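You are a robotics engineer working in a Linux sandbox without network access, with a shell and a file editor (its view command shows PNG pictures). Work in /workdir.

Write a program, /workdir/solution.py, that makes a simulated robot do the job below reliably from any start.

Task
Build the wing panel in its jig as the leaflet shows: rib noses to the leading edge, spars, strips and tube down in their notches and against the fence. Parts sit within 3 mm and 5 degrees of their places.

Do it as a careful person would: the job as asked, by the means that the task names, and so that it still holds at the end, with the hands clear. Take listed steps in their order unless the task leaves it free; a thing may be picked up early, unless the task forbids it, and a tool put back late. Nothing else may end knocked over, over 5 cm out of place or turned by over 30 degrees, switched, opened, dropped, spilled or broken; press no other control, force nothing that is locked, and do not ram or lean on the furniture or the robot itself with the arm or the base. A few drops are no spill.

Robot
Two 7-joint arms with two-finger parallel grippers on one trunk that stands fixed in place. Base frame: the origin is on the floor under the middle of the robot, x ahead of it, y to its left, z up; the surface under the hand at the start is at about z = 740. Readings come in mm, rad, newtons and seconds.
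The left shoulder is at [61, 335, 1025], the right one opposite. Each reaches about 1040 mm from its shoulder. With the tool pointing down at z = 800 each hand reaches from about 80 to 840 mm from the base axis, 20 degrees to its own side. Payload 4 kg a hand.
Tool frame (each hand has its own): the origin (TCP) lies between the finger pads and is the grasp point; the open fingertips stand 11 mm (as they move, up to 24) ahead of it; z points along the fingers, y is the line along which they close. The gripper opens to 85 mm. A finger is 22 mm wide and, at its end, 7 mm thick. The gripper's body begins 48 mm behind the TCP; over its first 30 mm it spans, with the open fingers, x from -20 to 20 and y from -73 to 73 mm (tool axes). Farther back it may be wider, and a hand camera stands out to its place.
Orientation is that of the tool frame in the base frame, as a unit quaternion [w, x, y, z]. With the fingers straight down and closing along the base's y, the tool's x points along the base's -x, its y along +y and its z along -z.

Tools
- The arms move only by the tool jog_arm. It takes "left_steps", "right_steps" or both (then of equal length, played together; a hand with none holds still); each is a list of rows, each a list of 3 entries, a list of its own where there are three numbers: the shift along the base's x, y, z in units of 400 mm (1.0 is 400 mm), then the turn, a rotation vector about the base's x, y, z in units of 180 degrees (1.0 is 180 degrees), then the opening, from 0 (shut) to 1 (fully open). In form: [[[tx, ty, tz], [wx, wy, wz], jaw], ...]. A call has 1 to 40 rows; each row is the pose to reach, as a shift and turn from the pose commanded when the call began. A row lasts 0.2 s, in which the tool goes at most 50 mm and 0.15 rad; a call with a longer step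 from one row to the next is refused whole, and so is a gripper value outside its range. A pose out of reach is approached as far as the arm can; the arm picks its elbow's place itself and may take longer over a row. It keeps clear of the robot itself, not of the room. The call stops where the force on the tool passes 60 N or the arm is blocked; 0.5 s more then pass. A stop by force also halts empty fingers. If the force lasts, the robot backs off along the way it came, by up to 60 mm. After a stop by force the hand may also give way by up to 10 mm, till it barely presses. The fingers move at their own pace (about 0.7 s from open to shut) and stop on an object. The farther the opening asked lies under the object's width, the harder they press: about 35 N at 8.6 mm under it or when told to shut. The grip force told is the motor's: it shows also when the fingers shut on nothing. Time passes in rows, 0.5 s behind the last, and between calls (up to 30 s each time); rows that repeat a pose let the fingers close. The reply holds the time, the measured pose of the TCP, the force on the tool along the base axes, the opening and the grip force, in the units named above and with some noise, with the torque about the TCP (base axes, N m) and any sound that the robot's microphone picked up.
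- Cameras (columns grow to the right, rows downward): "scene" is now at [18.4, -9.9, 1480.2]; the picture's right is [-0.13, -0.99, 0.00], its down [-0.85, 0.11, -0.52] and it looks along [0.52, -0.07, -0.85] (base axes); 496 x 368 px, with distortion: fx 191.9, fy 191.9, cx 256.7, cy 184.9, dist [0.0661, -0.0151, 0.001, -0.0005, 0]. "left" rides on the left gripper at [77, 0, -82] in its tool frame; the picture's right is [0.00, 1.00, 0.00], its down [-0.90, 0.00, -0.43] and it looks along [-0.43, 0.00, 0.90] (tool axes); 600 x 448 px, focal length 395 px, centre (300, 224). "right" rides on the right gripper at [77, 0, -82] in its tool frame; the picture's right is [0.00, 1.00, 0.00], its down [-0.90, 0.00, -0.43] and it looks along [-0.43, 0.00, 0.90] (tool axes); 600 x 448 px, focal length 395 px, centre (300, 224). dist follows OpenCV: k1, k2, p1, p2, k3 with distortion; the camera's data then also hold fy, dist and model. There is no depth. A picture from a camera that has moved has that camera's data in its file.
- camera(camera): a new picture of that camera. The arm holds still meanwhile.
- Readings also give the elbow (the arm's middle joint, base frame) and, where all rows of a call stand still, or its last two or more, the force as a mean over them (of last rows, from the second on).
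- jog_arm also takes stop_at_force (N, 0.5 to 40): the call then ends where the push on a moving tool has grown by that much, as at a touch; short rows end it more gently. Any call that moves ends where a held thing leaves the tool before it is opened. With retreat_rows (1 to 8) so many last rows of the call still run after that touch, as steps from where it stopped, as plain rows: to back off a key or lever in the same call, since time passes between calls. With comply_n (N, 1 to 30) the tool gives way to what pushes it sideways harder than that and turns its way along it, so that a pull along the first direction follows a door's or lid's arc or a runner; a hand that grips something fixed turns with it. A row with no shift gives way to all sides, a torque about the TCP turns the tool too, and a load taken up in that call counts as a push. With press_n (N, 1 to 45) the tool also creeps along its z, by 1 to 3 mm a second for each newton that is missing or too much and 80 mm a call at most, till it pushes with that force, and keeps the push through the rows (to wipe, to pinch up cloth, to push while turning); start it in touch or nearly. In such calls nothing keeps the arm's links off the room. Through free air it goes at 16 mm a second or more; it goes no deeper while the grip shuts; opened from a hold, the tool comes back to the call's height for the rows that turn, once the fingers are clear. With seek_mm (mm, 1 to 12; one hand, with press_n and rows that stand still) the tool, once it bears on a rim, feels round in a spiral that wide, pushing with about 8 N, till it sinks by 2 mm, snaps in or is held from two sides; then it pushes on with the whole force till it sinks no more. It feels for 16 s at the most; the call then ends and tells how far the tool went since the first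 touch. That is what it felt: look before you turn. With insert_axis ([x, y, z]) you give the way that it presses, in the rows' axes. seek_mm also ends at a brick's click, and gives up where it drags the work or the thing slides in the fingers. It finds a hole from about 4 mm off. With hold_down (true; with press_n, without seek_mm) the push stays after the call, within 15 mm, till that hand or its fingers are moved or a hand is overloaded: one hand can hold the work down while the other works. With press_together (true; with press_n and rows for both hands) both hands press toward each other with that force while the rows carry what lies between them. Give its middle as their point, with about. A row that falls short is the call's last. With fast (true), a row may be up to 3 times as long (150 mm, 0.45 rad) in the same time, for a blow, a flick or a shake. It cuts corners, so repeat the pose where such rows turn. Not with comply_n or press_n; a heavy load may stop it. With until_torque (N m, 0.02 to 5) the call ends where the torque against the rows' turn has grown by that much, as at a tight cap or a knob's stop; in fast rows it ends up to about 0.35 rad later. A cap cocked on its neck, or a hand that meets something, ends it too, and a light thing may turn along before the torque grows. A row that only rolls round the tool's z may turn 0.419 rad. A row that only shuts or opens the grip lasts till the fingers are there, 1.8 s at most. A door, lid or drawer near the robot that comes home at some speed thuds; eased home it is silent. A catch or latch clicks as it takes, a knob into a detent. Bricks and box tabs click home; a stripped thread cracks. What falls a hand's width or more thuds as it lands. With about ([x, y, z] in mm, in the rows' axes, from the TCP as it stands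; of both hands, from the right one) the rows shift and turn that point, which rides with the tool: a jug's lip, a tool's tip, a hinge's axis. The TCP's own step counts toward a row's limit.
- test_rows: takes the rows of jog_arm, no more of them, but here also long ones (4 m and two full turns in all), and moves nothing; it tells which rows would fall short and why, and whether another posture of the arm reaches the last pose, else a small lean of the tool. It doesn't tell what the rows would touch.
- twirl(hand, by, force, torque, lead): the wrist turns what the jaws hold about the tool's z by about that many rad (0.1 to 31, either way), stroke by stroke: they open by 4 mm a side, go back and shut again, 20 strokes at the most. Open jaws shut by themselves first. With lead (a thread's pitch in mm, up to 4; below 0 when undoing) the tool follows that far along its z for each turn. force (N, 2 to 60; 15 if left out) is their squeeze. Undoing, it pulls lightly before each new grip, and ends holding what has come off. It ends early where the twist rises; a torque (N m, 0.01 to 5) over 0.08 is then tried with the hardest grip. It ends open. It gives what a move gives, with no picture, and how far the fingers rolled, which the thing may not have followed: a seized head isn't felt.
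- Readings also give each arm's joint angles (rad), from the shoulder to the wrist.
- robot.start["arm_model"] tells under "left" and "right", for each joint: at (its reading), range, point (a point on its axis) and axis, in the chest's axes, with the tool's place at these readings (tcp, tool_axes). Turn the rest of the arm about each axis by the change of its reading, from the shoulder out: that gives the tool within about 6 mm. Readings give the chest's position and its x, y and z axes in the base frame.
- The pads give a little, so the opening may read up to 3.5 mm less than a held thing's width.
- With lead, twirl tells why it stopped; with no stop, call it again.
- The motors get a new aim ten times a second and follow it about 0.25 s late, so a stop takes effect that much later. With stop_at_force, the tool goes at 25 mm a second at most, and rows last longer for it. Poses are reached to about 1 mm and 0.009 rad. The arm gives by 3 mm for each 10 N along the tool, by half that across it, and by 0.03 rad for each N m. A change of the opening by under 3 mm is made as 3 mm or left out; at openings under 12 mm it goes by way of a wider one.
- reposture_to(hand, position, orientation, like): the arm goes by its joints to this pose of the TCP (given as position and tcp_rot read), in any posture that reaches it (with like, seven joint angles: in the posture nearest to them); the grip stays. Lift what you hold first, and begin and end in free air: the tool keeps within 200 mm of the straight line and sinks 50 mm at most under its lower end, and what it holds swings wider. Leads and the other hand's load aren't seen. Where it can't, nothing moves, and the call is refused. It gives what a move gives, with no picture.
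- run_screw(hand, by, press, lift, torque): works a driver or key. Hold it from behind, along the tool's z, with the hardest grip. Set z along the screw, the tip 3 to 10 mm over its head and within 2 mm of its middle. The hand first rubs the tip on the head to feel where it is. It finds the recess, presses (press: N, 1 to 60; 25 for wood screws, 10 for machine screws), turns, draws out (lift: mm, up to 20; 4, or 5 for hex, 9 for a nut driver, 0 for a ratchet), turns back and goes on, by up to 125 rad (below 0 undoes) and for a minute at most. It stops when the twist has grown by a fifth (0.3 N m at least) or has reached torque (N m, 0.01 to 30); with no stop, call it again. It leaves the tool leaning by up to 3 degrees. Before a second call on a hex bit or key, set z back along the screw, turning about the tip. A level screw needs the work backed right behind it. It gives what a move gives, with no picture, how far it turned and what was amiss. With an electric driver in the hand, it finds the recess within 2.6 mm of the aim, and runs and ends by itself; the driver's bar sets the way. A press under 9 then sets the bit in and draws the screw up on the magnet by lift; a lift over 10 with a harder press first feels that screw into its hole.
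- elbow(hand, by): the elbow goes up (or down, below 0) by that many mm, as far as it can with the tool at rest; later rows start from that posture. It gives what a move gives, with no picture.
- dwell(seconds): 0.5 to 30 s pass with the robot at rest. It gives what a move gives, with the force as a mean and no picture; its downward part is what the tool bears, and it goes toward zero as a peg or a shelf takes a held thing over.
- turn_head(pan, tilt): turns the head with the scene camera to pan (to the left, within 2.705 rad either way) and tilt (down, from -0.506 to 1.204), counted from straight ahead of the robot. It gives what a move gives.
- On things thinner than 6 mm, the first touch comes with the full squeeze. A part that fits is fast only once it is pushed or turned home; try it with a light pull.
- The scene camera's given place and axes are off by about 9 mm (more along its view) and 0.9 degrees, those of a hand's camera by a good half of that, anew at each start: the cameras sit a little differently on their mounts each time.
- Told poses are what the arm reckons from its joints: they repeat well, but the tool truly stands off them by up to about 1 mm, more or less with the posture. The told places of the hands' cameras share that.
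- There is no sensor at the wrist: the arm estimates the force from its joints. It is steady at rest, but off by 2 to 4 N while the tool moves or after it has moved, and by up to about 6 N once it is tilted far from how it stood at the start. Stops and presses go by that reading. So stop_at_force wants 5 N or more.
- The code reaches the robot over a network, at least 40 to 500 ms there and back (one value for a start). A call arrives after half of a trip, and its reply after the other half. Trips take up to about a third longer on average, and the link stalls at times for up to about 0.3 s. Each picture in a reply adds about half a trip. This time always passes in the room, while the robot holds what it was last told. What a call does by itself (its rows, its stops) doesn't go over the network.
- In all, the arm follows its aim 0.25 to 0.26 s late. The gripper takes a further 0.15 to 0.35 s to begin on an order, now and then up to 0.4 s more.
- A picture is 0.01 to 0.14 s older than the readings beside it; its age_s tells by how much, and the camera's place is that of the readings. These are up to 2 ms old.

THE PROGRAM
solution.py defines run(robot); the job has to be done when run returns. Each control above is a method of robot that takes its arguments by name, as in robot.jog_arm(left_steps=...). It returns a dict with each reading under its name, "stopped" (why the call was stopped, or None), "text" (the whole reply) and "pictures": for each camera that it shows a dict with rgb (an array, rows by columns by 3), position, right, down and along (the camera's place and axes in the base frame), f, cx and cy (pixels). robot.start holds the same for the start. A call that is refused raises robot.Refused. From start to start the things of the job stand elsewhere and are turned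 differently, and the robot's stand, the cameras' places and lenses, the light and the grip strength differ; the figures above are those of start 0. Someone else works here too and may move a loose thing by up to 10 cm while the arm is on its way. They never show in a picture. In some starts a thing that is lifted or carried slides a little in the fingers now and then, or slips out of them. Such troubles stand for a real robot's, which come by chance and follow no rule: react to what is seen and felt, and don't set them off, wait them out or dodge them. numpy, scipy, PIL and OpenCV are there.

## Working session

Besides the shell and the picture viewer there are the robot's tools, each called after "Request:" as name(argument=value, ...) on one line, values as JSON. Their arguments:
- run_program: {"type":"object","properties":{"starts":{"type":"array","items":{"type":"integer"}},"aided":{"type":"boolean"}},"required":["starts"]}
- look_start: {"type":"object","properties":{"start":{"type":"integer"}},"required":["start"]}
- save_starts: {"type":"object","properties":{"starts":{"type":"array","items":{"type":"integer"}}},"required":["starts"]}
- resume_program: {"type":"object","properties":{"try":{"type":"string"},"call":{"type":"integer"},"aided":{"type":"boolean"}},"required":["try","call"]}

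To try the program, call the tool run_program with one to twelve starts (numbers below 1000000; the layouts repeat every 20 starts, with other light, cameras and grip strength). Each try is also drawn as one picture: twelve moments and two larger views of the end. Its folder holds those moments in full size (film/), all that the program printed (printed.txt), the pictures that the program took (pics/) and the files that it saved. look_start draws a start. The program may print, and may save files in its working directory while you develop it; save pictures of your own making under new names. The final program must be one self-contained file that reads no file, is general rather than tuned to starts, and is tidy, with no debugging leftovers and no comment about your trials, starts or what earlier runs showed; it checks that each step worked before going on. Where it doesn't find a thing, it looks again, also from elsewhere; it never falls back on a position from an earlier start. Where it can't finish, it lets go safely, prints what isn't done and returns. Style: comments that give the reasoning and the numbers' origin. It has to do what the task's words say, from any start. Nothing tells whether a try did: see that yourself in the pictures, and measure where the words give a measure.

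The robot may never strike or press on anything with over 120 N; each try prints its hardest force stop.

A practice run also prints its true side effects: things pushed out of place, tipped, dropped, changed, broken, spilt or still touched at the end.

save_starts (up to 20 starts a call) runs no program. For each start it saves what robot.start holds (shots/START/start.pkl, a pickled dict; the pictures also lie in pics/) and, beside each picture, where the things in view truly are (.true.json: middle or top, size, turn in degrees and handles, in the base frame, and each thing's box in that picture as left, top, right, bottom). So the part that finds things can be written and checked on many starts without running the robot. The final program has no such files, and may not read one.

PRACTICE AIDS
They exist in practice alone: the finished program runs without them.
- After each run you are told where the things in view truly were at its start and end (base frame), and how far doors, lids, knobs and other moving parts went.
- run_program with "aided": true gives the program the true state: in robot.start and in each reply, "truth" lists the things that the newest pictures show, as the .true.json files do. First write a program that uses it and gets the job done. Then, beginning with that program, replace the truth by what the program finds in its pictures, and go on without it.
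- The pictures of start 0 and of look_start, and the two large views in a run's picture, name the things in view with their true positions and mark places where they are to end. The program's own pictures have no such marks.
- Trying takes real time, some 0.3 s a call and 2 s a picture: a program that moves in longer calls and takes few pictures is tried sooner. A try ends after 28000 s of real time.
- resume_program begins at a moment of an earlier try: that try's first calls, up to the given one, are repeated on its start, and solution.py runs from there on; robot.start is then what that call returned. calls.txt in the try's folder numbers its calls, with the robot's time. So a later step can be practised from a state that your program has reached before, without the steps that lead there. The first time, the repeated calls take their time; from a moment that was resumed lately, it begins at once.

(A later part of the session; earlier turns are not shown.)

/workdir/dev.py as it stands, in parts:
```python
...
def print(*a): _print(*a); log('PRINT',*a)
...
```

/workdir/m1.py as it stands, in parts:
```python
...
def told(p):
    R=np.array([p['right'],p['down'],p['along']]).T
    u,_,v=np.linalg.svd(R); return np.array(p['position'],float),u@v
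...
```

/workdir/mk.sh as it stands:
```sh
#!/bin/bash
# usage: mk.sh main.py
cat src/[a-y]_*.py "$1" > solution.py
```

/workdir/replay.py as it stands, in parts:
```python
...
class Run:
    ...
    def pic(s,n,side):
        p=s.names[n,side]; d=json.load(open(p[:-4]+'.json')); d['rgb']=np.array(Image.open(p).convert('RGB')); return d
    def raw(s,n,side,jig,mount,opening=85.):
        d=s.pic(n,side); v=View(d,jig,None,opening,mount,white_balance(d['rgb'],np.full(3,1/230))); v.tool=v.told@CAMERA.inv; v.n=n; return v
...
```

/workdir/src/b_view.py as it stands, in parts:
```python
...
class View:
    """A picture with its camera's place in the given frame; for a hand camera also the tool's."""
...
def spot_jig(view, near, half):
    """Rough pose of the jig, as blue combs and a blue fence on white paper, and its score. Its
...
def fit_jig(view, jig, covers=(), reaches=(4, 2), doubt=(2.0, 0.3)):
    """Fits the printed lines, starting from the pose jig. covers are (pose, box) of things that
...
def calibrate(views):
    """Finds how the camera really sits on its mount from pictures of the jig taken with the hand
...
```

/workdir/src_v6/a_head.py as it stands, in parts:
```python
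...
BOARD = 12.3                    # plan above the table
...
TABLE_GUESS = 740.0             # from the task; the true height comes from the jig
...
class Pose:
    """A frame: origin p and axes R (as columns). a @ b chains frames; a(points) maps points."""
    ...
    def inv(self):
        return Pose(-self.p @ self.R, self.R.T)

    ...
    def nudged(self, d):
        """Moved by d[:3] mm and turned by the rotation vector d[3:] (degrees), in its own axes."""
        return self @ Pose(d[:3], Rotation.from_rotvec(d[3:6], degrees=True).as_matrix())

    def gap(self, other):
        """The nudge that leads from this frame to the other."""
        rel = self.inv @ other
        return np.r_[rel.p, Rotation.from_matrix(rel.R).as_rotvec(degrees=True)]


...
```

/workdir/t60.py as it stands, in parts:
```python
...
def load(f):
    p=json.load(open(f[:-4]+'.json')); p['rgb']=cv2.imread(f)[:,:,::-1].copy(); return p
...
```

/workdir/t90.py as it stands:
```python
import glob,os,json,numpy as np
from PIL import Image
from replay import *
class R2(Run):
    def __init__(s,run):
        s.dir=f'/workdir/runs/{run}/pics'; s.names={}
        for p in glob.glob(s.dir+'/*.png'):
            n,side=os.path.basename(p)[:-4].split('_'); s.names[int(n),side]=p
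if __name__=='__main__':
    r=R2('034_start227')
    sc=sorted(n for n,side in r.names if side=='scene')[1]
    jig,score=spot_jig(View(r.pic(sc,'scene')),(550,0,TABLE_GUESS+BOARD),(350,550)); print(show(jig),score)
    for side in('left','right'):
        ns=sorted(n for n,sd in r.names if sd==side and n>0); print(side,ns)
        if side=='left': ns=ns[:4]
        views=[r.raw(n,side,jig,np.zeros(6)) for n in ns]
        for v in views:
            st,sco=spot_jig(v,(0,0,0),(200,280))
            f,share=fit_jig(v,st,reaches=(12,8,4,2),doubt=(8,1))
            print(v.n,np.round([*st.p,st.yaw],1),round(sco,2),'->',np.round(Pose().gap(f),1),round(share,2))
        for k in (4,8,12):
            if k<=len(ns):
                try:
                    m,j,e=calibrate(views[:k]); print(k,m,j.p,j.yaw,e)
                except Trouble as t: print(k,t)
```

View /workdir/s.png

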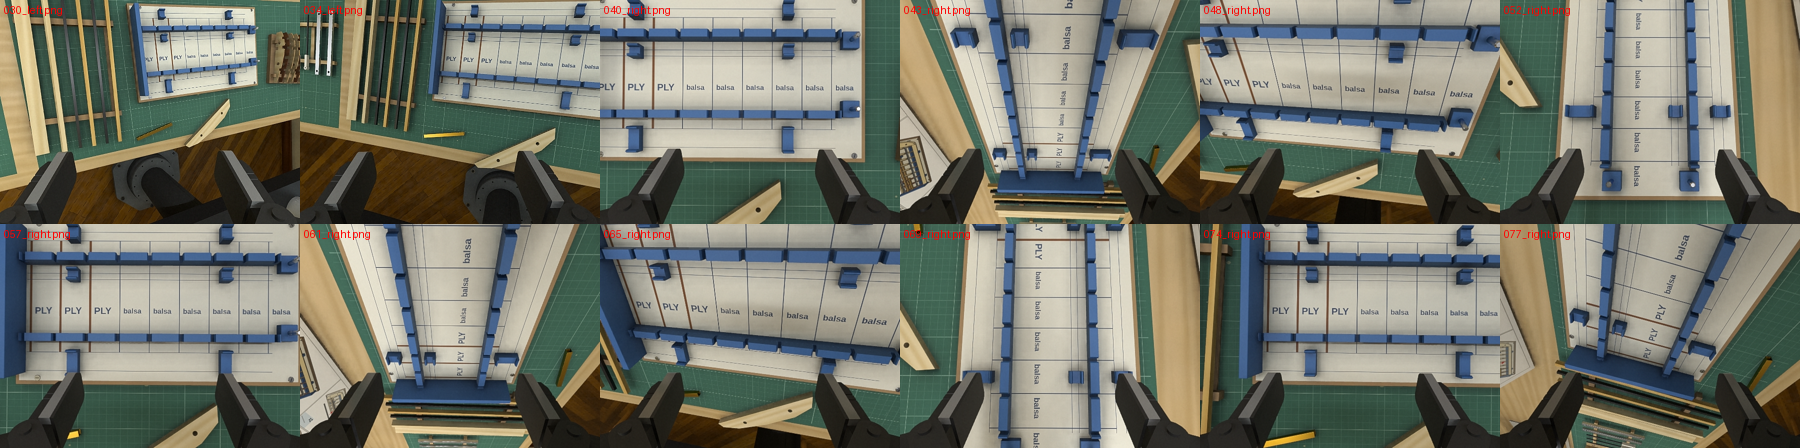

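```bash
cd /workdir && cat > t91.py <<'E'
import sys
from multiprocessing import Pool
from t90 import *
def calib(views,verbose=False):
    mount,jig,e=calibrate(views); rows=[]
    for v in views:
        v.camera=v.told.nudged(mount); f,share=fit_jig(v,jig,reaches=(6,3,2),doubt=(3,.5))
        rows.append(np.r_[(jig@f.inv@v.camera).gap(v.camera),share,Pose().gap(jig.inv@f)])
    return mount,jig,e,np.array(rows)
def one(run):
    r=R2(run); out=[]
    sc=sorted(n for n,side in r.names if side=='scene')[1]
    jig,score=spot_jig(View(r.pic(sc,'scene')),(550,0,TABLE_GUESS+BOARD),(350,550))
    for side in('left','right'):
        ns=sorted(n for n,sd in r.names if sd==side and n>0)
        ns=ns[:12] if run=='034_start227' and side=='right' else ns[:4]
        m,j,e,rows=calib([r.raw(n,side,jig,np.zeros(6)) for n in ns]); out.append((side,m,(jig@j).p,j.yaw,e,rows))
    return run,out
if __name__=='__main__':
    runs=[os.path.basename(p) for p in sorted(glob.glob('runs/029*')+glob.glob('runs/03[34]*'))]
    res=Pool(6).map(one,runs); pickle.dump(res,open('/tmp/cal_all.pkl','wb'))
    es=[]
    for run,out in res:
        for side,m,p,yaw,e,rows in out:
            es.append(e)
            if e>0.8: print(run,side,m,round(e,2))
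            if run=='034_start227' and side=='right': print(rows)
    print(np.round(sorted(es),2))
E
python t91.py
```

```text
029_start201 right [-6.17 -4.46 -2.44 -0.07  0.09  0.54] 1.35
029_start202 right [ 2.46  1.13 -4.93  0.19  0.37  0.37] 0.85
029_start205 left [-2.67 -3.02 -0.61  0.44  0.58 -0.09] 0.81
029_start206 left [-1.98  2.34 10.3   0.11 -0.26  0.3 ] 0.81
029_start209 left [-2.46  5.94  7.55  0.15 -0.17 -0.3 ] 0.8
029_start210 left [ 0.67  7.65  1.71 -0.17 -0.61  0.08] 0.96
029_start210 right [ 5.07  1.91 -3.11  0.24  0.1   0.54] 0.84
033_start212 right [ 0.11 -0.57 11.05 -0.29  0.21 -0.56] 1.1
033_start215 left [ 2.68  5.89 -4.92  0.13 -0.15  0.37] 0.82
033_start216 left [ 2.76 -0.87  4.15  0.55 -0.07  0.45] 0.84
033_start216 right [-4.59 -3.03 -4.08 -0.41 -0.    0.16] 0.89
034_start227 right [  0.49   0.76 -10.63   0.74  -0.15  -0.57] 1.77
[[-0.37 -0.09  0.1  -0.1   0.12  0.06  1.   -0.32 -0.23 -0.3  -0.12  0.1  -0.06]
 [ 0.49  0.13 -0.06  0.06  0.11  0.06  1.   -1.02 -0.17 -0.08 -0.06  0.12  0.03]
 [ 0.07 -0.09  0.22 -0.14 -0.12 -0.1   1.   -0.57  0.49  0.19  0.16  0.13  0.03]
 [-0.33  0.16 -0.57  0.25 -0.13 -0.04  1.   -1.01  0.85  1.12  0.25  0.12  0.06]
 [-0.32 -0.39  0.3  -0.16  0.17  0.05  1.   -0.36 -0.49 -0.45 -0.17  0.16 -0.05]
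 [ 0.33  0.33  0.05  0.08  0.1   0.08  1.   -0.79 -0.01 -0.01 -0.08  0.12  0.01]
 [ 0.06 -0.11  0.2  -0.11 -0.11 -0.08  1.   -0.41  0.45  0.02  0.14  0.1   0.03]
 [-0.02  0.22 -0.56  0.22 -0.12 -0.06  1.   -0.6   0.64  0.84  0.22  0.11  0.07]
 [-0.29 -0.66  0.28 -0.16  0.19  0.04  1.   -0.1  -0.61 -0.26 -0.19  0.16 -0.04]
 [-0.07  0.04 -0.01  0.09  0.1   0.08  1.   -0.31 -0.36 -0.13 -0.11  0.11 -0.  ]
 [ 0.42 -0.11  0.19 -0.08 -0.12 -0.05  1.   -0.29  0.15 -0.2   0.14  0.08  0.01]
 [ 0.1   0.45 -0.39  0.18 -0.14 -0.03  1.   -0.49  0.28  0.43  0.18  0.13  0.05]]
034_start229 right [-3.05  3.54 10.66  0.61  0.1   0.89] 1.23
034_start231 right [  1.09  -1.7  -13.42  -0.5   -0.13  -0.08] 0.85
034_start232 left [-5.36 -4.28 -4.08  0.19 -0.4  -0.3 ] 0.96
034_start232 right [-0.77 -5.37  0.28 -0.27 -0.14 -0.29] 1.13
034_start233 right [-3.06 -1.91 -0.49 -0.18  0.85  0.07] 0.9
034_start234 left [-0.5   2.99 -8.11 -0.17  0.15 -0.06] 0.9
034_start234 right [ 2.24 -4.72  6.74  0.07  0.41  0.19] 1.0
[0.37 0.39 0.41 0.41 0.42 0.43 0.44 0.45 0.45 0.46 0.48 0.48 0.49 0.49 0.49 0.49 0.5  0.5  0.51 0.51 0.52 0.53 0.53 0.53 0.53 0.54 0.56 0.58 0.6  0.6  0.6  0.61 0.62 0.63 0.63 0.63 0.63 0.64 0.64
 0.65 0.65 0.66 0.66 0.67 0.68 0.68 0.69 0.72 0.72 0.74 0.75 0.78 0.79 0.8  0.81 0.81 0.82 0.84 0.84 0.85 0.85 0.89 0.9  0.9  0.96 0.96 1.   1.1  1.13 1.23 1.35 1.77]
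```

```bash
cd /workdir && python - <<'E'
import glob,os,json,numpy as np
run='runs/034_start234'
P=sorted(glob.glob(run+'/pics/*.json'),key=lambda s:int(os.path.basename(s).split('_')[0]))
calls=[l.split() for l in open(run+'/calls.txt')]
print(len(P),len(calls))
# camera calls in order
cams=[c for c in calls if c[3]=='camera']
P=[p for p in P if not os.path.basename(p).startswith('000')]
for p,c in list(zip(P,cams))[88:150]:
    d=json.load(open(p)); print(os.path.basename(p)[:-5],c[0],c[1],np.round(d['position']).astype(int).tolist(),end=' | ')
E
```

```text
387 1417
461_right 408 833.4 [467, -424, 999] | 465_right 411 838.3 [397, -484, 1234] | 468_right 414 845.2 [527, -208, 1004] | 471_right 417 851.6 [508, -464, 1003] | 474_right 420 857.7 [599, -576, 906] | 484_left 430 875.4 [465, -63, 1040] | 485_right 431 875.7 [598, -264, 921] | 495_right 440 896.6 [468, -464, 999] | 499_left 444 905.3 [415, 226, 1232] | 502_left 447 913.2 [466, 161, 994] | 505_left 450 919.9 [515, 278, 890] | 523_right 467 953.6 [304, -252, 1080] | 524_left 468 953.8 [533, -159, 908] | 535_right 479 973.4 [359, -252, 1040] | 540_left 483 988.4 [415, 226, 1232] | 543_left 486 996.7 [466, 206, 992] | 547_left 490 1004.0 [511, 321, 886] | 563_right 505 1035.5 [190, -253, 1080] | 564_left 506 1035.6 [418, -160, 904] | 575_right 517 1055.4 [228, -288, 1043] | 578_right 520 1070.6 [466, -144, 999] | 581_right 523 1073.9 [467, -184, 999] | 584_right 526 1077.1 [467, -224, 999] | 587_right 529 1080.3 [468, -264, 1000] | 590_right 532 1083.7 [467, -304, 999] | 593_right 535 1089.7 [467, -344, 999] | 597_right 538 1093.7 [467, -384, 999] | 600_right 541 1097.1 [467, -424, 999] | 603_right 544 1100.2 [467, -464, 999] | 607_left 548 1110.6 [301, 128, 1197] | 610_left 551 1116.6 [386, -28, 979] | 613_left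 554 1121.5 [265, -105, 879] | 632_left 570 1147.7 [276, 187, 1185] | 636_left 573 1156.2 [425, 216, 1202] | 639_left 576 1162.4 [407, -11, 1207] | 642_left 579 1179.6 [541, -74, 1003] | 645_left 582 1183.2 [429, -149, 1028] | 648_left 585 1188.5 [306, -32, 1024] | 651_left 588 1193.4 [424, 40, 1014] | 654_left 591 1204.8 [541, -93, 1003] | 657_left 594 1208.2 [427, -166, 1029] | 660_left 597 1213.6 [306, -48, 1024] | 664_left 600 1218.5 [426, 22, 1015] | 668_right 604 1233.4 [543, -128, 1002] | 671_right 607 1238.0 [426, -243, 1014] | 674_right 610 1245.4 [352, -249, 1010] | 677_right 613 1250.4 [427, -12, 1014] | 681_left 617 1266.4 [301, 128, 1196] | 684_left 620 1269.9 [283, 188, 1216] | 687_left 623 1274.3 [311, 59, 1169] | 690_left 626 1278.5 [257, 167, 1177] | 694_left 629 1290.0 [193, -257, 978] | 697_left 632 1293.5 [240, -314, 988] | 700_left 635 1296.7 [246, -301, 989] | 703_left 638 1300.2 [218, -297, 978] | 706_left 641 1310.1 [367, 104, 1201] | 710_right 645 1323.0 [256, -309, 1194] | 713_right 648 1330.3 [427, -424, 1202] | 716_right 651 1337.0 [409, -159, 1200] | 720_right 654 1356.8 [544, -78, 1000] | 723_right 657 1361.5 [429, -194, 1011] | 726_right 660 1368.6 [356, -220, 997] | 
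```

```bash
cd /workdir && sed -n 553,571p runs/034_start234/calls.txt | tr '\n' ';'; python - <<'E'
from PIL import Image, ImageDraw
ns=['607_left','610_left','613_left','632_left','636_left','681_left']
S=Image.new('RGB',(1500,746))
for i,n in enumerate(ns):
    im=Image.open(f'/workdir/runs/034_start234/pics/{n}.png').convert('RGB').resize((500,373)); ImageDraw.Draw(im).text((4,4),n,fill=(255,0,0)); S.paste(im,(500*(i%3),373*(i//3)))
S.save('/workdir/s.png')
E
```

```text
553 1121.4 s jog_arm;554 1121.5 s camera;555 1122.7 s jog_arm;556 1124.6 s jog_arm;557 1126.2 s jog_arm;558 1127.4 s jog_arm;559 1128.6 s jog_arm;560 1130.2 s jog_arm;561 1131.2 s jog_arm;562 1132.3 s jog_arm;563 1136.9 s reposture_to;564 1138.8 s reposture_to;565 1140.4 s reposture_to;566 1142.1 s reposture_to;567 1143.8 s reposture_to;568 1145.7 s jog_arm;569 1147.6 s jog_arm;570 1147.7 s camera;571 1155.0 s reposture_to;
```

View /workdir/s.png

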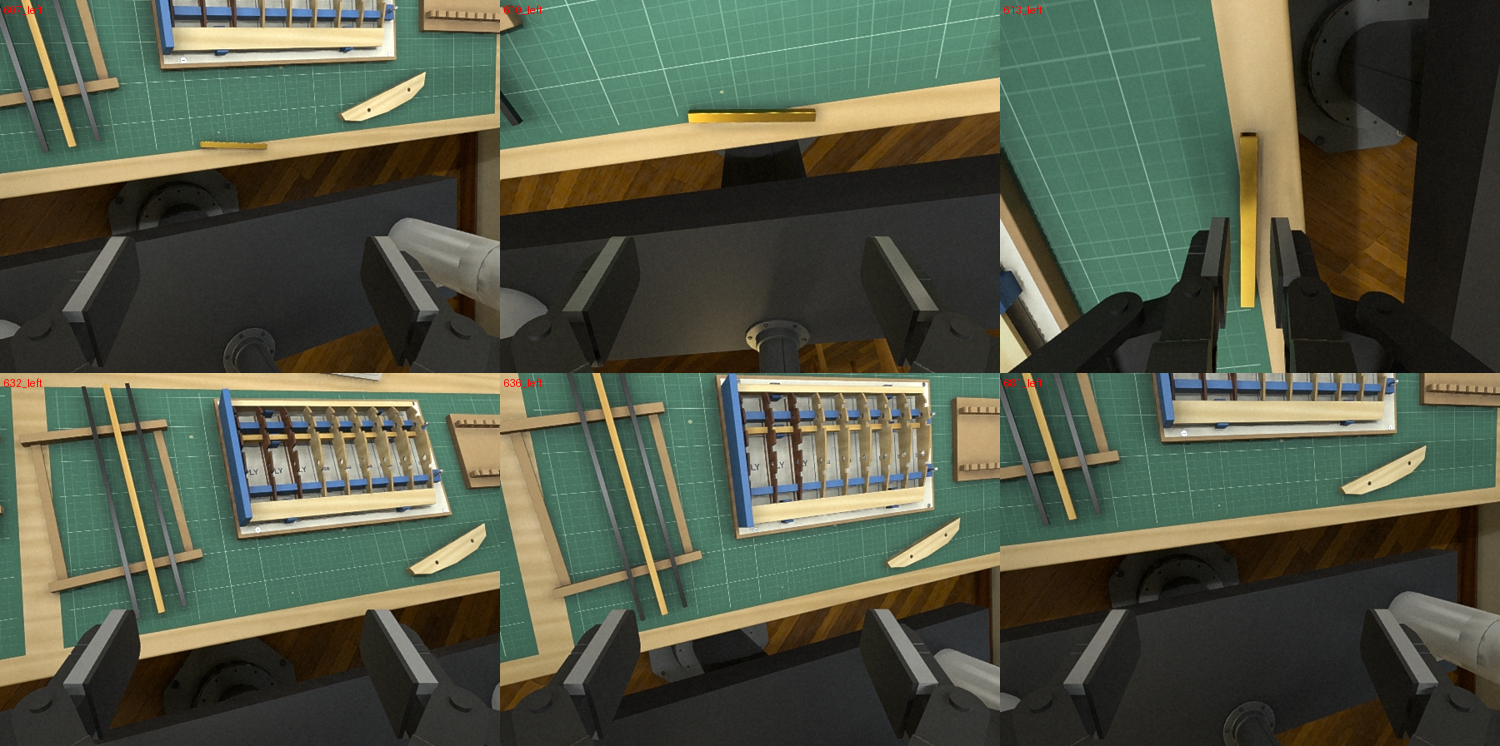

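```bash
cd /workdir && python - <<'E'
import glob,os,json,numpy as np
run='runs/034_start224'
P=sorted(glob.glob(run+'/pics/*.json'),key=lambda s:int(os.path.basename(s).split('_')[0]))
calls=[l.split() for l in open(run+'/calls.txt')]
cams=[c for c in calls if c[3]=='camera']
P=[p for p in P if not os.path.basename(p).startswith('000')]
print(len(P),len(cams))
for p,c in list(zip(P,cams))[26:92]:
    d=json.load(open(p)); print(os.path.basename(p)[:-5].replace('_right','R').replace('_left','L'),c[0],int(d['position'][2]),end=' | ')
E
```

```text
243 243
152R 123 1000 | 155R 126 1235 | 159R 129 1004 | 162R 132 907 | 176R 145 1194 | 180R 148 1202 | 183R 151 1212 | 187R 154 983 | 190R 157 992 | 193R 160 1000 | 196R 163 992 | 200R 166 920 | 207R 173 921 | 218R 183 1194 | 221R 186 1201 | 224R 189 1212 | 228R 192 980 | 231R 195 990 | 234R 198 997 | 237R 201 990 | 241R 204 1235 | 244R 207 1003 | 247R 210 1004 | 250R 213 904 | 258R 220 905 | 269R 231 1193 | 273R 234 1201 | 276R 237 1212 | 280R 240 977 | 283R 243 987 | 286R 246 995 | 289R 249 987 | 292R 252 983 | 296R 255 992 | 299R 258 1000 | 302R 261 996 | 305R 264 916 | 317L 275 1032 | 318R 276 921 | 327R 285 999 | 331R 288 1235 | 334R 291 1235 | 337R 294 1235 | 340R 297 1239 | 343R 300 1234 | 347R 303 1193 | 350R 306 1202 | 353R 309 1212 | 357R 312 976 | 360R 315 985 | 363R 318 992 | 367R 322 985 | 370R 325 899 | 384R 338 1193 | 387R 341 1202 | 390R 344 1212 | 394R 347 978 | 397R 350 988 | 400R 353 994 | 403R 356 991 | 406R 359 899 | 417R 369 899 | 426R 378 899 | 435R 387 899 | 443R 395 899 | 453R 404 899 | 
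```

```bash
cd /workdir && cat > sheet3.py <<'E'
import sys,glob
from PIL import Image, ImageDraw
run=sys.argv[1]; W=int(sys.argv[2]); ns=sys.argv[3:]; w=1800//W; h=w*448//600
S=Image.new('RGB',(w*W,h*((len(ns)+W-1)//W)))
for i,n in enumerate(ns):
    p=glob.glob(f'/workdir/runs/{run}/pics/{int(n):03d}_*.png')[0]
    im=Image.open(p).convert('RGB').resize((w,h)); ImageDraw.Draw(im).text((4,4),n,fill=(255,0,0)); S.paste(im,(w*(i%W),h*(i//W)))
S.save('/workdir/s.png')
E
python sheet3.py 034_start224 4 162 190 200 207 231 250 258 283 305 360 370 397; sed -n 132,142p runs/034_start224/calls.txt | tr '\n' ';'; echo;  sed -n 213,229p runs/034_start224/calls.txt | tr '\n' ';'
```

```text
132 274.1 s camera;133 275.4 s jog_arm;134 276.4 s jog_arm;135 278.4 s jog_arm;136 280.1 s jog_arm;137 281.3 s jog_arm;138 282.1 s jog_arm;139 283.7 s jog_arm;140 285.4 s jog_arm;141 286.4 s jog_arm;142 287.2 s jog_arm;
213 456.4 s camera;214 457.6 s jog_arm;215 459.5 s jog_arm;216 460.8 s jog_arm;217 461.6 s jog_arm;218 462.6 s jog_arm;219 463.6 s jog_arm;220 463.6 s camera;221 465.1 s jog_arm;222 467.0 s jog_arm;223 468.6 s jog_arm;224 469.8 s jog_arm;225 470.7 s jog_arm;226 472.1 s jog_arm;227 472.9 s jog_arm;228 473.6 s jog_arm;229 478.9 s reposture_to;
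```

View /workdir/s.png

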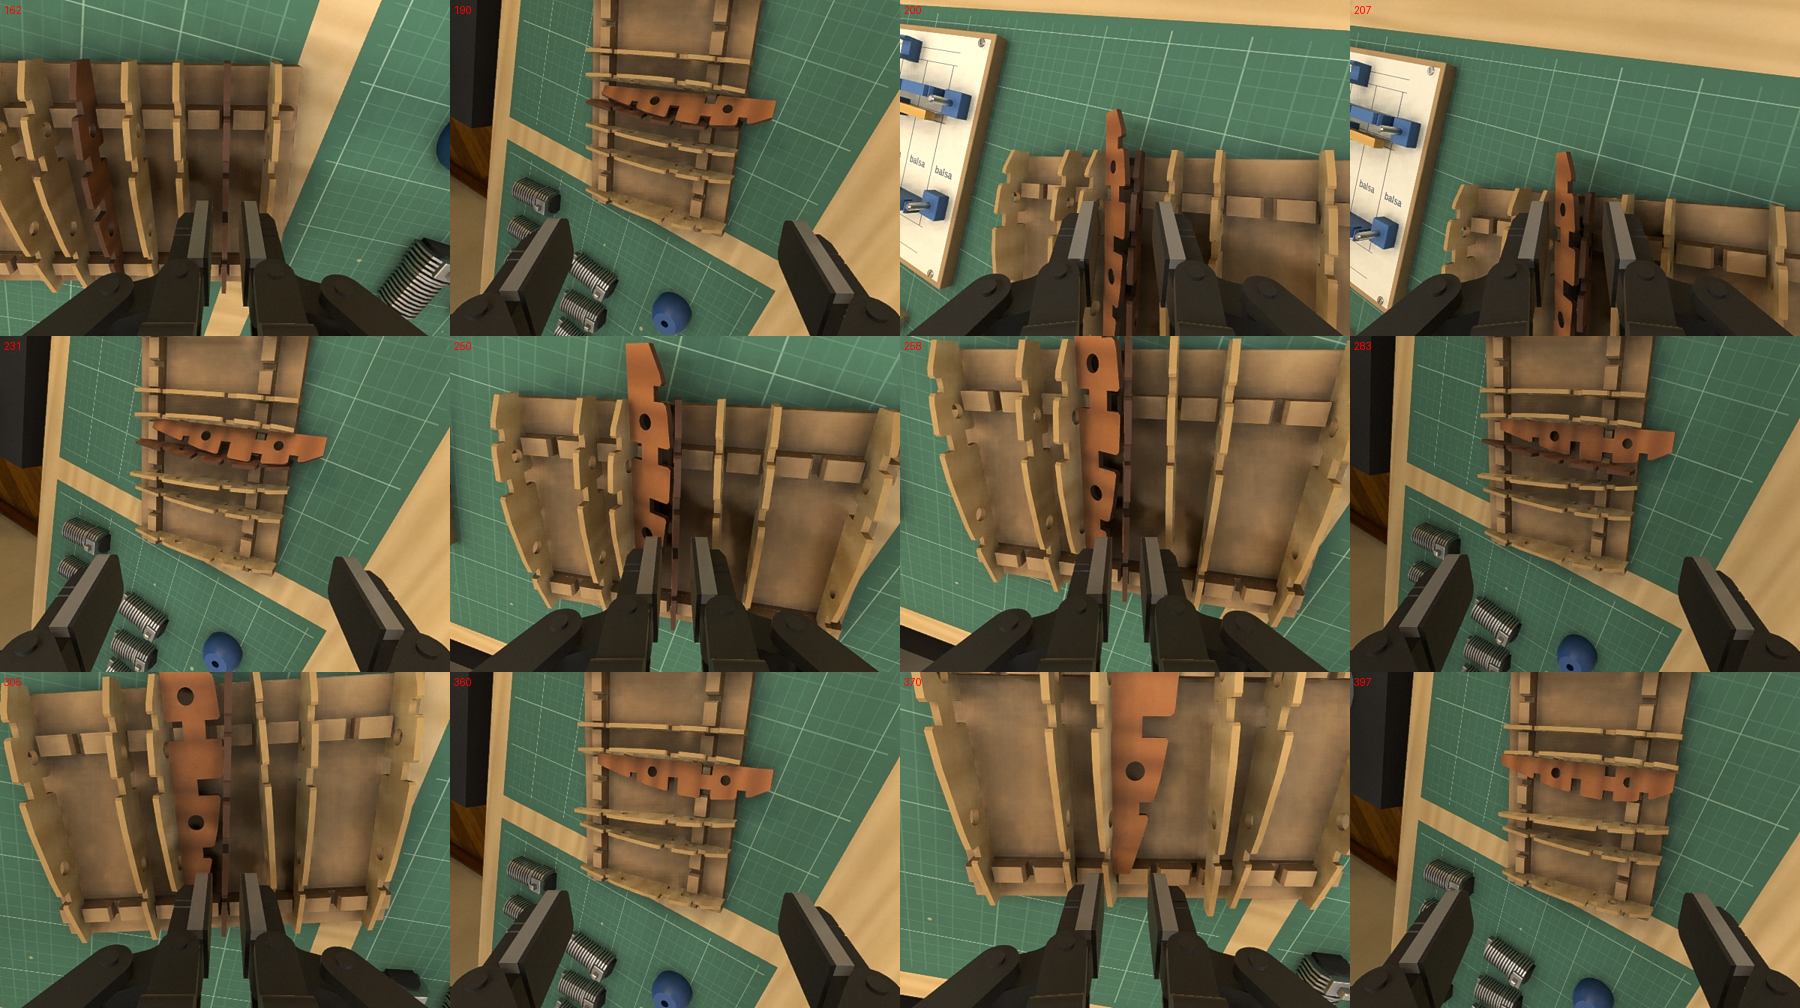

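```bash
cd /workdir && python - <<'E'
import glob,os,json,numpy as np
run='runs/034_start224'
P=sorted(glob.glob(run+'/pics/*.json'),key=lambda s:int(os.path.basename(s).split('_')[0]))
calls=[l.split() for l in open(run+'/calls.txt')]
cams=[c for c in calls if c[3]=='camera']
P=[p for p in P if not os.path.basename(p).startswith('000')]
for p,c in list(zip(P,cams))[92:135]:
    d=json.load(open(p)); print(os.path.basename(p)[:-5].replace('_right','R').replace('_left','L'),c[0],int(d['position'][2]),end=' | ')
E
grep -n "" mkres.py | head -40; cat dev.py | head -70
```

```text
463R 414 899 | 471R 422 1194 | 475R 425 1202 | 478R 428 1212 | 481R 431 974 | 484R 434 983 | 487R 437 991 | 491R 441 983 | 495R 444 994 | 498R 447 1003 | 501R 450 1010 | 504R 453 1004 | 507R 456 1235 | 510R 459 1235 | 513R 462 1004 | 517R 465 1235 | 520R 468 1004 | 523R 471 1239 | 526R 474 1235 | 529R 477 1004 | 533L 481 1171 | 536L 484 1201 | 540L 487 1207 | 544R 491 1017 | 547R 494 1027 | 550R 497 1034 | 553R 500 1027 | 556R 503 899 | 563R 510 899 | 573R 519 900 | 582R 528 900 | 590R 536 899 | 601R 547 1193 | 604R 550 1202 | 608R 553 1212 | 611R 556 991 | 614R 559 1000 | 617R 562 1007 | 620R 565 1001 | 623R 568 987 | 626R 571 997 | 629R 574 1004 | 632R 577 997 | 1:"""mkres.py RUN NPLACED x y z : dev build that goes on from a resumed moment of RUN."""
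2:import sys,base64,pickle,subprocess,cv2
3:subprocess.run(['./mk.sh','/dev/null'])
4:from replay import *
5:run,n=sys.argv[1],int(sys.argv[2]); near=sys.argv[3] if len(sys.argv)>3 else 'None'
6:r=Run(run); D={}
7:for side in('left','right'):
8:    m,p,R,ns=r.cal[side]; pics=[]
9:    for k in ns:
10:        d=r.pic(k,side); d['rgb']=cv2.imencode('.png',d['rgb'])[1].tobytes(); pics.append(d)
11:    D[side]=(m.tolist(),p.tolist(),R.tolist(),pics)
12:extra=open(sys.argv[4]).read() if len(sys.argv)>4 else ''
13:open('devres.py','w').write(open('dev.py').read()+f'''
14:import base64
15:_R=pickle.loads(base64.b64decode({base64.b64encode(pickle.dumps(D))!r}))
16:def build(b):
17:    for side,arm in b.arms.items():
18:        m,p,R,pics=_R[side]; model=b.robot.start["arm_model"][side]
19:        log('model',np.abs(np.array(model['at'])-b.robot.start[side+'_joint angles']).max())
20:        if np.abs(np.array(model['at'])-b.robot.start[side+'_joint angles']).max()>0.01:
21:            chest=Pose(b.robot.start["chest position"], np.array(b.robot.start["chest axes"]).T)
22:            arm.tool=chest@Pose(model['tcp'],np.array(model['tool_axes']).T)
23:        log('fk',arm.links(np.array(b.robot.start[side+'_joint angles']))[0].gap(arm.pose))
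24:        arm.jig=Pose(p,np.array(R)); arm.mount=np.array(m); arm.jaw=arm.width; b.before[side]=[]
25:        for d in pics:
26:            d['rgb']=cv2.imdecode(np.frombuffer(d['rgb'],np.uint8),1); v=View(d,arm.jig,None,85.,arm.mount,white_balance(d['rgb'],arm.gains)); v.tool=v.told@CAMERA.inv; b.before[side].append(v)
27:    b.placed=b.parts[:{n}]
28:    _go(b)
29:def _go(b):
30:    part=b.parts[{n}]; b.install(part,{near}); b.placed.append(part)
31:Builder.build=build
32:'''+extra)
33:subprocess.run(['./mk.sh','devres.py'])


# ---- development logging (not part of the final program) ----
import pickle, traceback, time
np.set_printoptions(precision=2,suppress=True,linewidth=200)
_f=open('log.txt','w'); _D={'views':[],'fits':[],'calls':[]}; _S={'part':None,'step':'','t':0,'truth':None,'b':None,'all':{},'rel':None}
def log(*a): _f.write(' '.join(map(str,a))+'\n'); _f.flush()
_print=print
def print(*a): _print(*a); log('PRINT',*a)
_KIND={'plywood rib':'ply','balsa rib':'balsa','trailing edge':'trailing','leading edge':'leading','carbon strip':'strip','spruce spar':'spar','brass joiner tube':'tube','wing tip':'tip'}
def _call(r,k,kw): return getattr(r,k)(**kw)
class _Robot:
    def __init__(s,r): s._r=r; s.start=r.start; s.Refused=r.Refused; s.n=0
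    def __getattr__(s,k):
        def call(**kw):
            try: rep=_call(s._r,k,kw); s.n+=1
            except s.Refused as e: log('   REFUSED',s.n,_S['step'],k,str(e)[:130]); raise
            _S['t']=rep.get('time',_S['t']); T=rep.get('truth'); T=T['things'] if isinstance(T,dict) else T
            if T is not None: _S['truth']=T
            if k=='camera': _S['pic']=rep['pictures'][kw['camera']]
            _D['calls'].append(dict(n=s.n,call=k,part=_S['part'],step=_S['step'],truth=T,kw=kw,rep={q:v for q,v in rep.items() if q not in('pictures','truth','text')}))
            if rep.get('stopped'): log('    STOP',s.n,_S['step'],str(rep['stopped']).split('): ')[-1][:40])
            for line in rep.get('text','').split('\n'):
                if 'sound' in line.lower() or 'thud' in line.lower(): log('    SOUND',s.n,line[:100])
            return rep
        return call
def _near(arm,kind,P):
    if not _S['truth']: return ''
    S=SOLIDS[kind]; W=arm.jig@P; c=W((S.box[0]+S.box[1])/2)
    t=min([t for t in _S['truth'] if _KIND.get(t['name'])==kind],key=lambda t:np.linalg.norm(t['centre']-c),default=None)
    return '' if t is None else f"T{np.round((t['centre']-c)@W.R,1)} y{wrap(t['yaw']+90-W.yaw):.0f} t{t['tilt']}"
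_look=Arm.look
def look(arm):
    _S['arm']=arm; v=_look(arm); p=dict(_S['pic']); p['rgb']=cv2.imencode('.png',np.asarray(p['rgb']))[1]; v.n=len(_D['views']); v.arm=arm
    j7=np.degrees(arm.reply[arm.side+'_joint angles'][6]); miss=np.abs(arm.pose.gap(arm.aim)).max()
    if abs(j7)>160 or miss>2: log('   j7',round(j7),round(arm.twist(arm.pose)[0]),hand_angles(arm.pose.R),miss)
    _D['views'].append(dict(n=arm.robot.n,part=_S['part'],step=_S['step'],side=arm.side,pic=p,jig=(arm.jig.p,arm.jig.R),tool=(arm.pose.p,arm.pose.R),width=arm.width,mount=arm.mount,gains=arm.gains,truth=_S['truth'],q=arm.reply[arm.side+'_joint angles'],elbow=arm.reply[arm.side+'_elbow'],twist=arm.twist(arm.pose)[0]))
    return v
Arm.look=look
_fit=fit_solid
def fit_solid(views,solid,pose,doubt,pivot=(0,0,0),others=(),**kw):
    out=_fit(views,solid,pose,doubt,pivot,others,**kw); P,sh=out[:2]; kind=[k for k in SOLIDS if SOLIDS[k] is solid][0]
    _D['fits'].append(dict(part=_S['part'],step=_S['step'],views=[v.n for v in views],cams=[(v.camera.p,v.camera.R) for v in views],kind=kind,start=(pose.p,pose.R),doubt=doubt,pivot=pivot,pose=(P.p,P.R),share=sh,others=[(a.p,a.R,s.outline,s.half,s.frame.p,s.frame.R) for a,s in others]))
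    if _S['step'] not in('examine','find','install'): log('   fit',_S['step'],[v.n for v in views],(pose@Pose(pivot)).gap(P@Pose(pivot)),sh,_near(views[-1].arm,kind,P))
    return out
_fj=fit_jig
def fit_jig(view,jig,covers=(),*a,**kw):
    J,s=_fj(view,jig,covers,*a,**kw)
    if covers: log('   jig',view.n,Pose().gap(J),round(s,2))
    return J,s
_cal=calibrate
def calibrate(views):
    m,j,e=_cal(views); log('cal',m,j.p,round(j.yaw,2),round(e,2)); return m,j,e
_spot=spot
def spot(view,kind,*a,**kw):
    F=_spot(view,kind,*a,**kw); log('   spot',view.n,kind,[(round(s,2),*np.round([*P.p[:2],P.yaw]).astype(int).tolist()) for s,P in F]); return F
def _show(P): return np.round([*P.p,*Rotation.from_matrix(P.R).as_euler('ZYX',degrees=True)]).astype(int).tolist()
_fs=find_strays
def find_strays(clues,solid,known):
    t=time.process_time(); F=_fs(clues,solid,known); views=[c.view for c in clues]; kind=[k for k in SOLIDS if SOLIDS[k] is solid][0]
    _D.setdefault('hunts',[]).append(dict(views=[v.n for v in views],kind=kind,known=known,found=[(s,P.p,P.R) for s,P in F],part=_S['part']))
    log('   strays',views[0].n,round(time.process_time()-t),[(round(s,2),_show(P),_near(views[0].arm,kind,P)) for s,P in F[:2]]); return F
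_rs=refine_stray
def refine_stray(clues,solid,pose):
    s,P=_rs(clues,solid,pose); views=[c.view for c in clues]; kind=[k for k in SOLIDS if SOLIDS[k] is solid][0]
    _D.setdefault('refines',[]).append(dict(views=[v.n for v in views],kind=kind,start=(pose.p,pose.R),found=(s,P.p,P.R),part=_S['part']))
    log('   refine',views[0].n,round(s,2),_show(P),_near(views[0].arm,kind,P)); return s,P
_ins=Builder.inspect
def inspect(b,*a):
    for c,P in _ins(b,*a):
```

```bash
cd /workdir && python sheet3.py 034_start224 4 484 547 590 614 626 632 608 601; sed -n 536,546p runs/034_start224/calls.txt | tr '\n' ';'
```

```text
536 1121.3 s camera;537 1122.5 s jog_arm;538 1124.7 s jog_arm;539 1125.4 s jog_arm;540 1131.4 s jog_arm;541 1132.6 s jog_arm;542 1134.1 s jog_arm;543 1135.9 s jog_arm;544 1136.9 s jog_arm;545 1143.2 s reposture_to;546 1145.1 s jog_arm;
```

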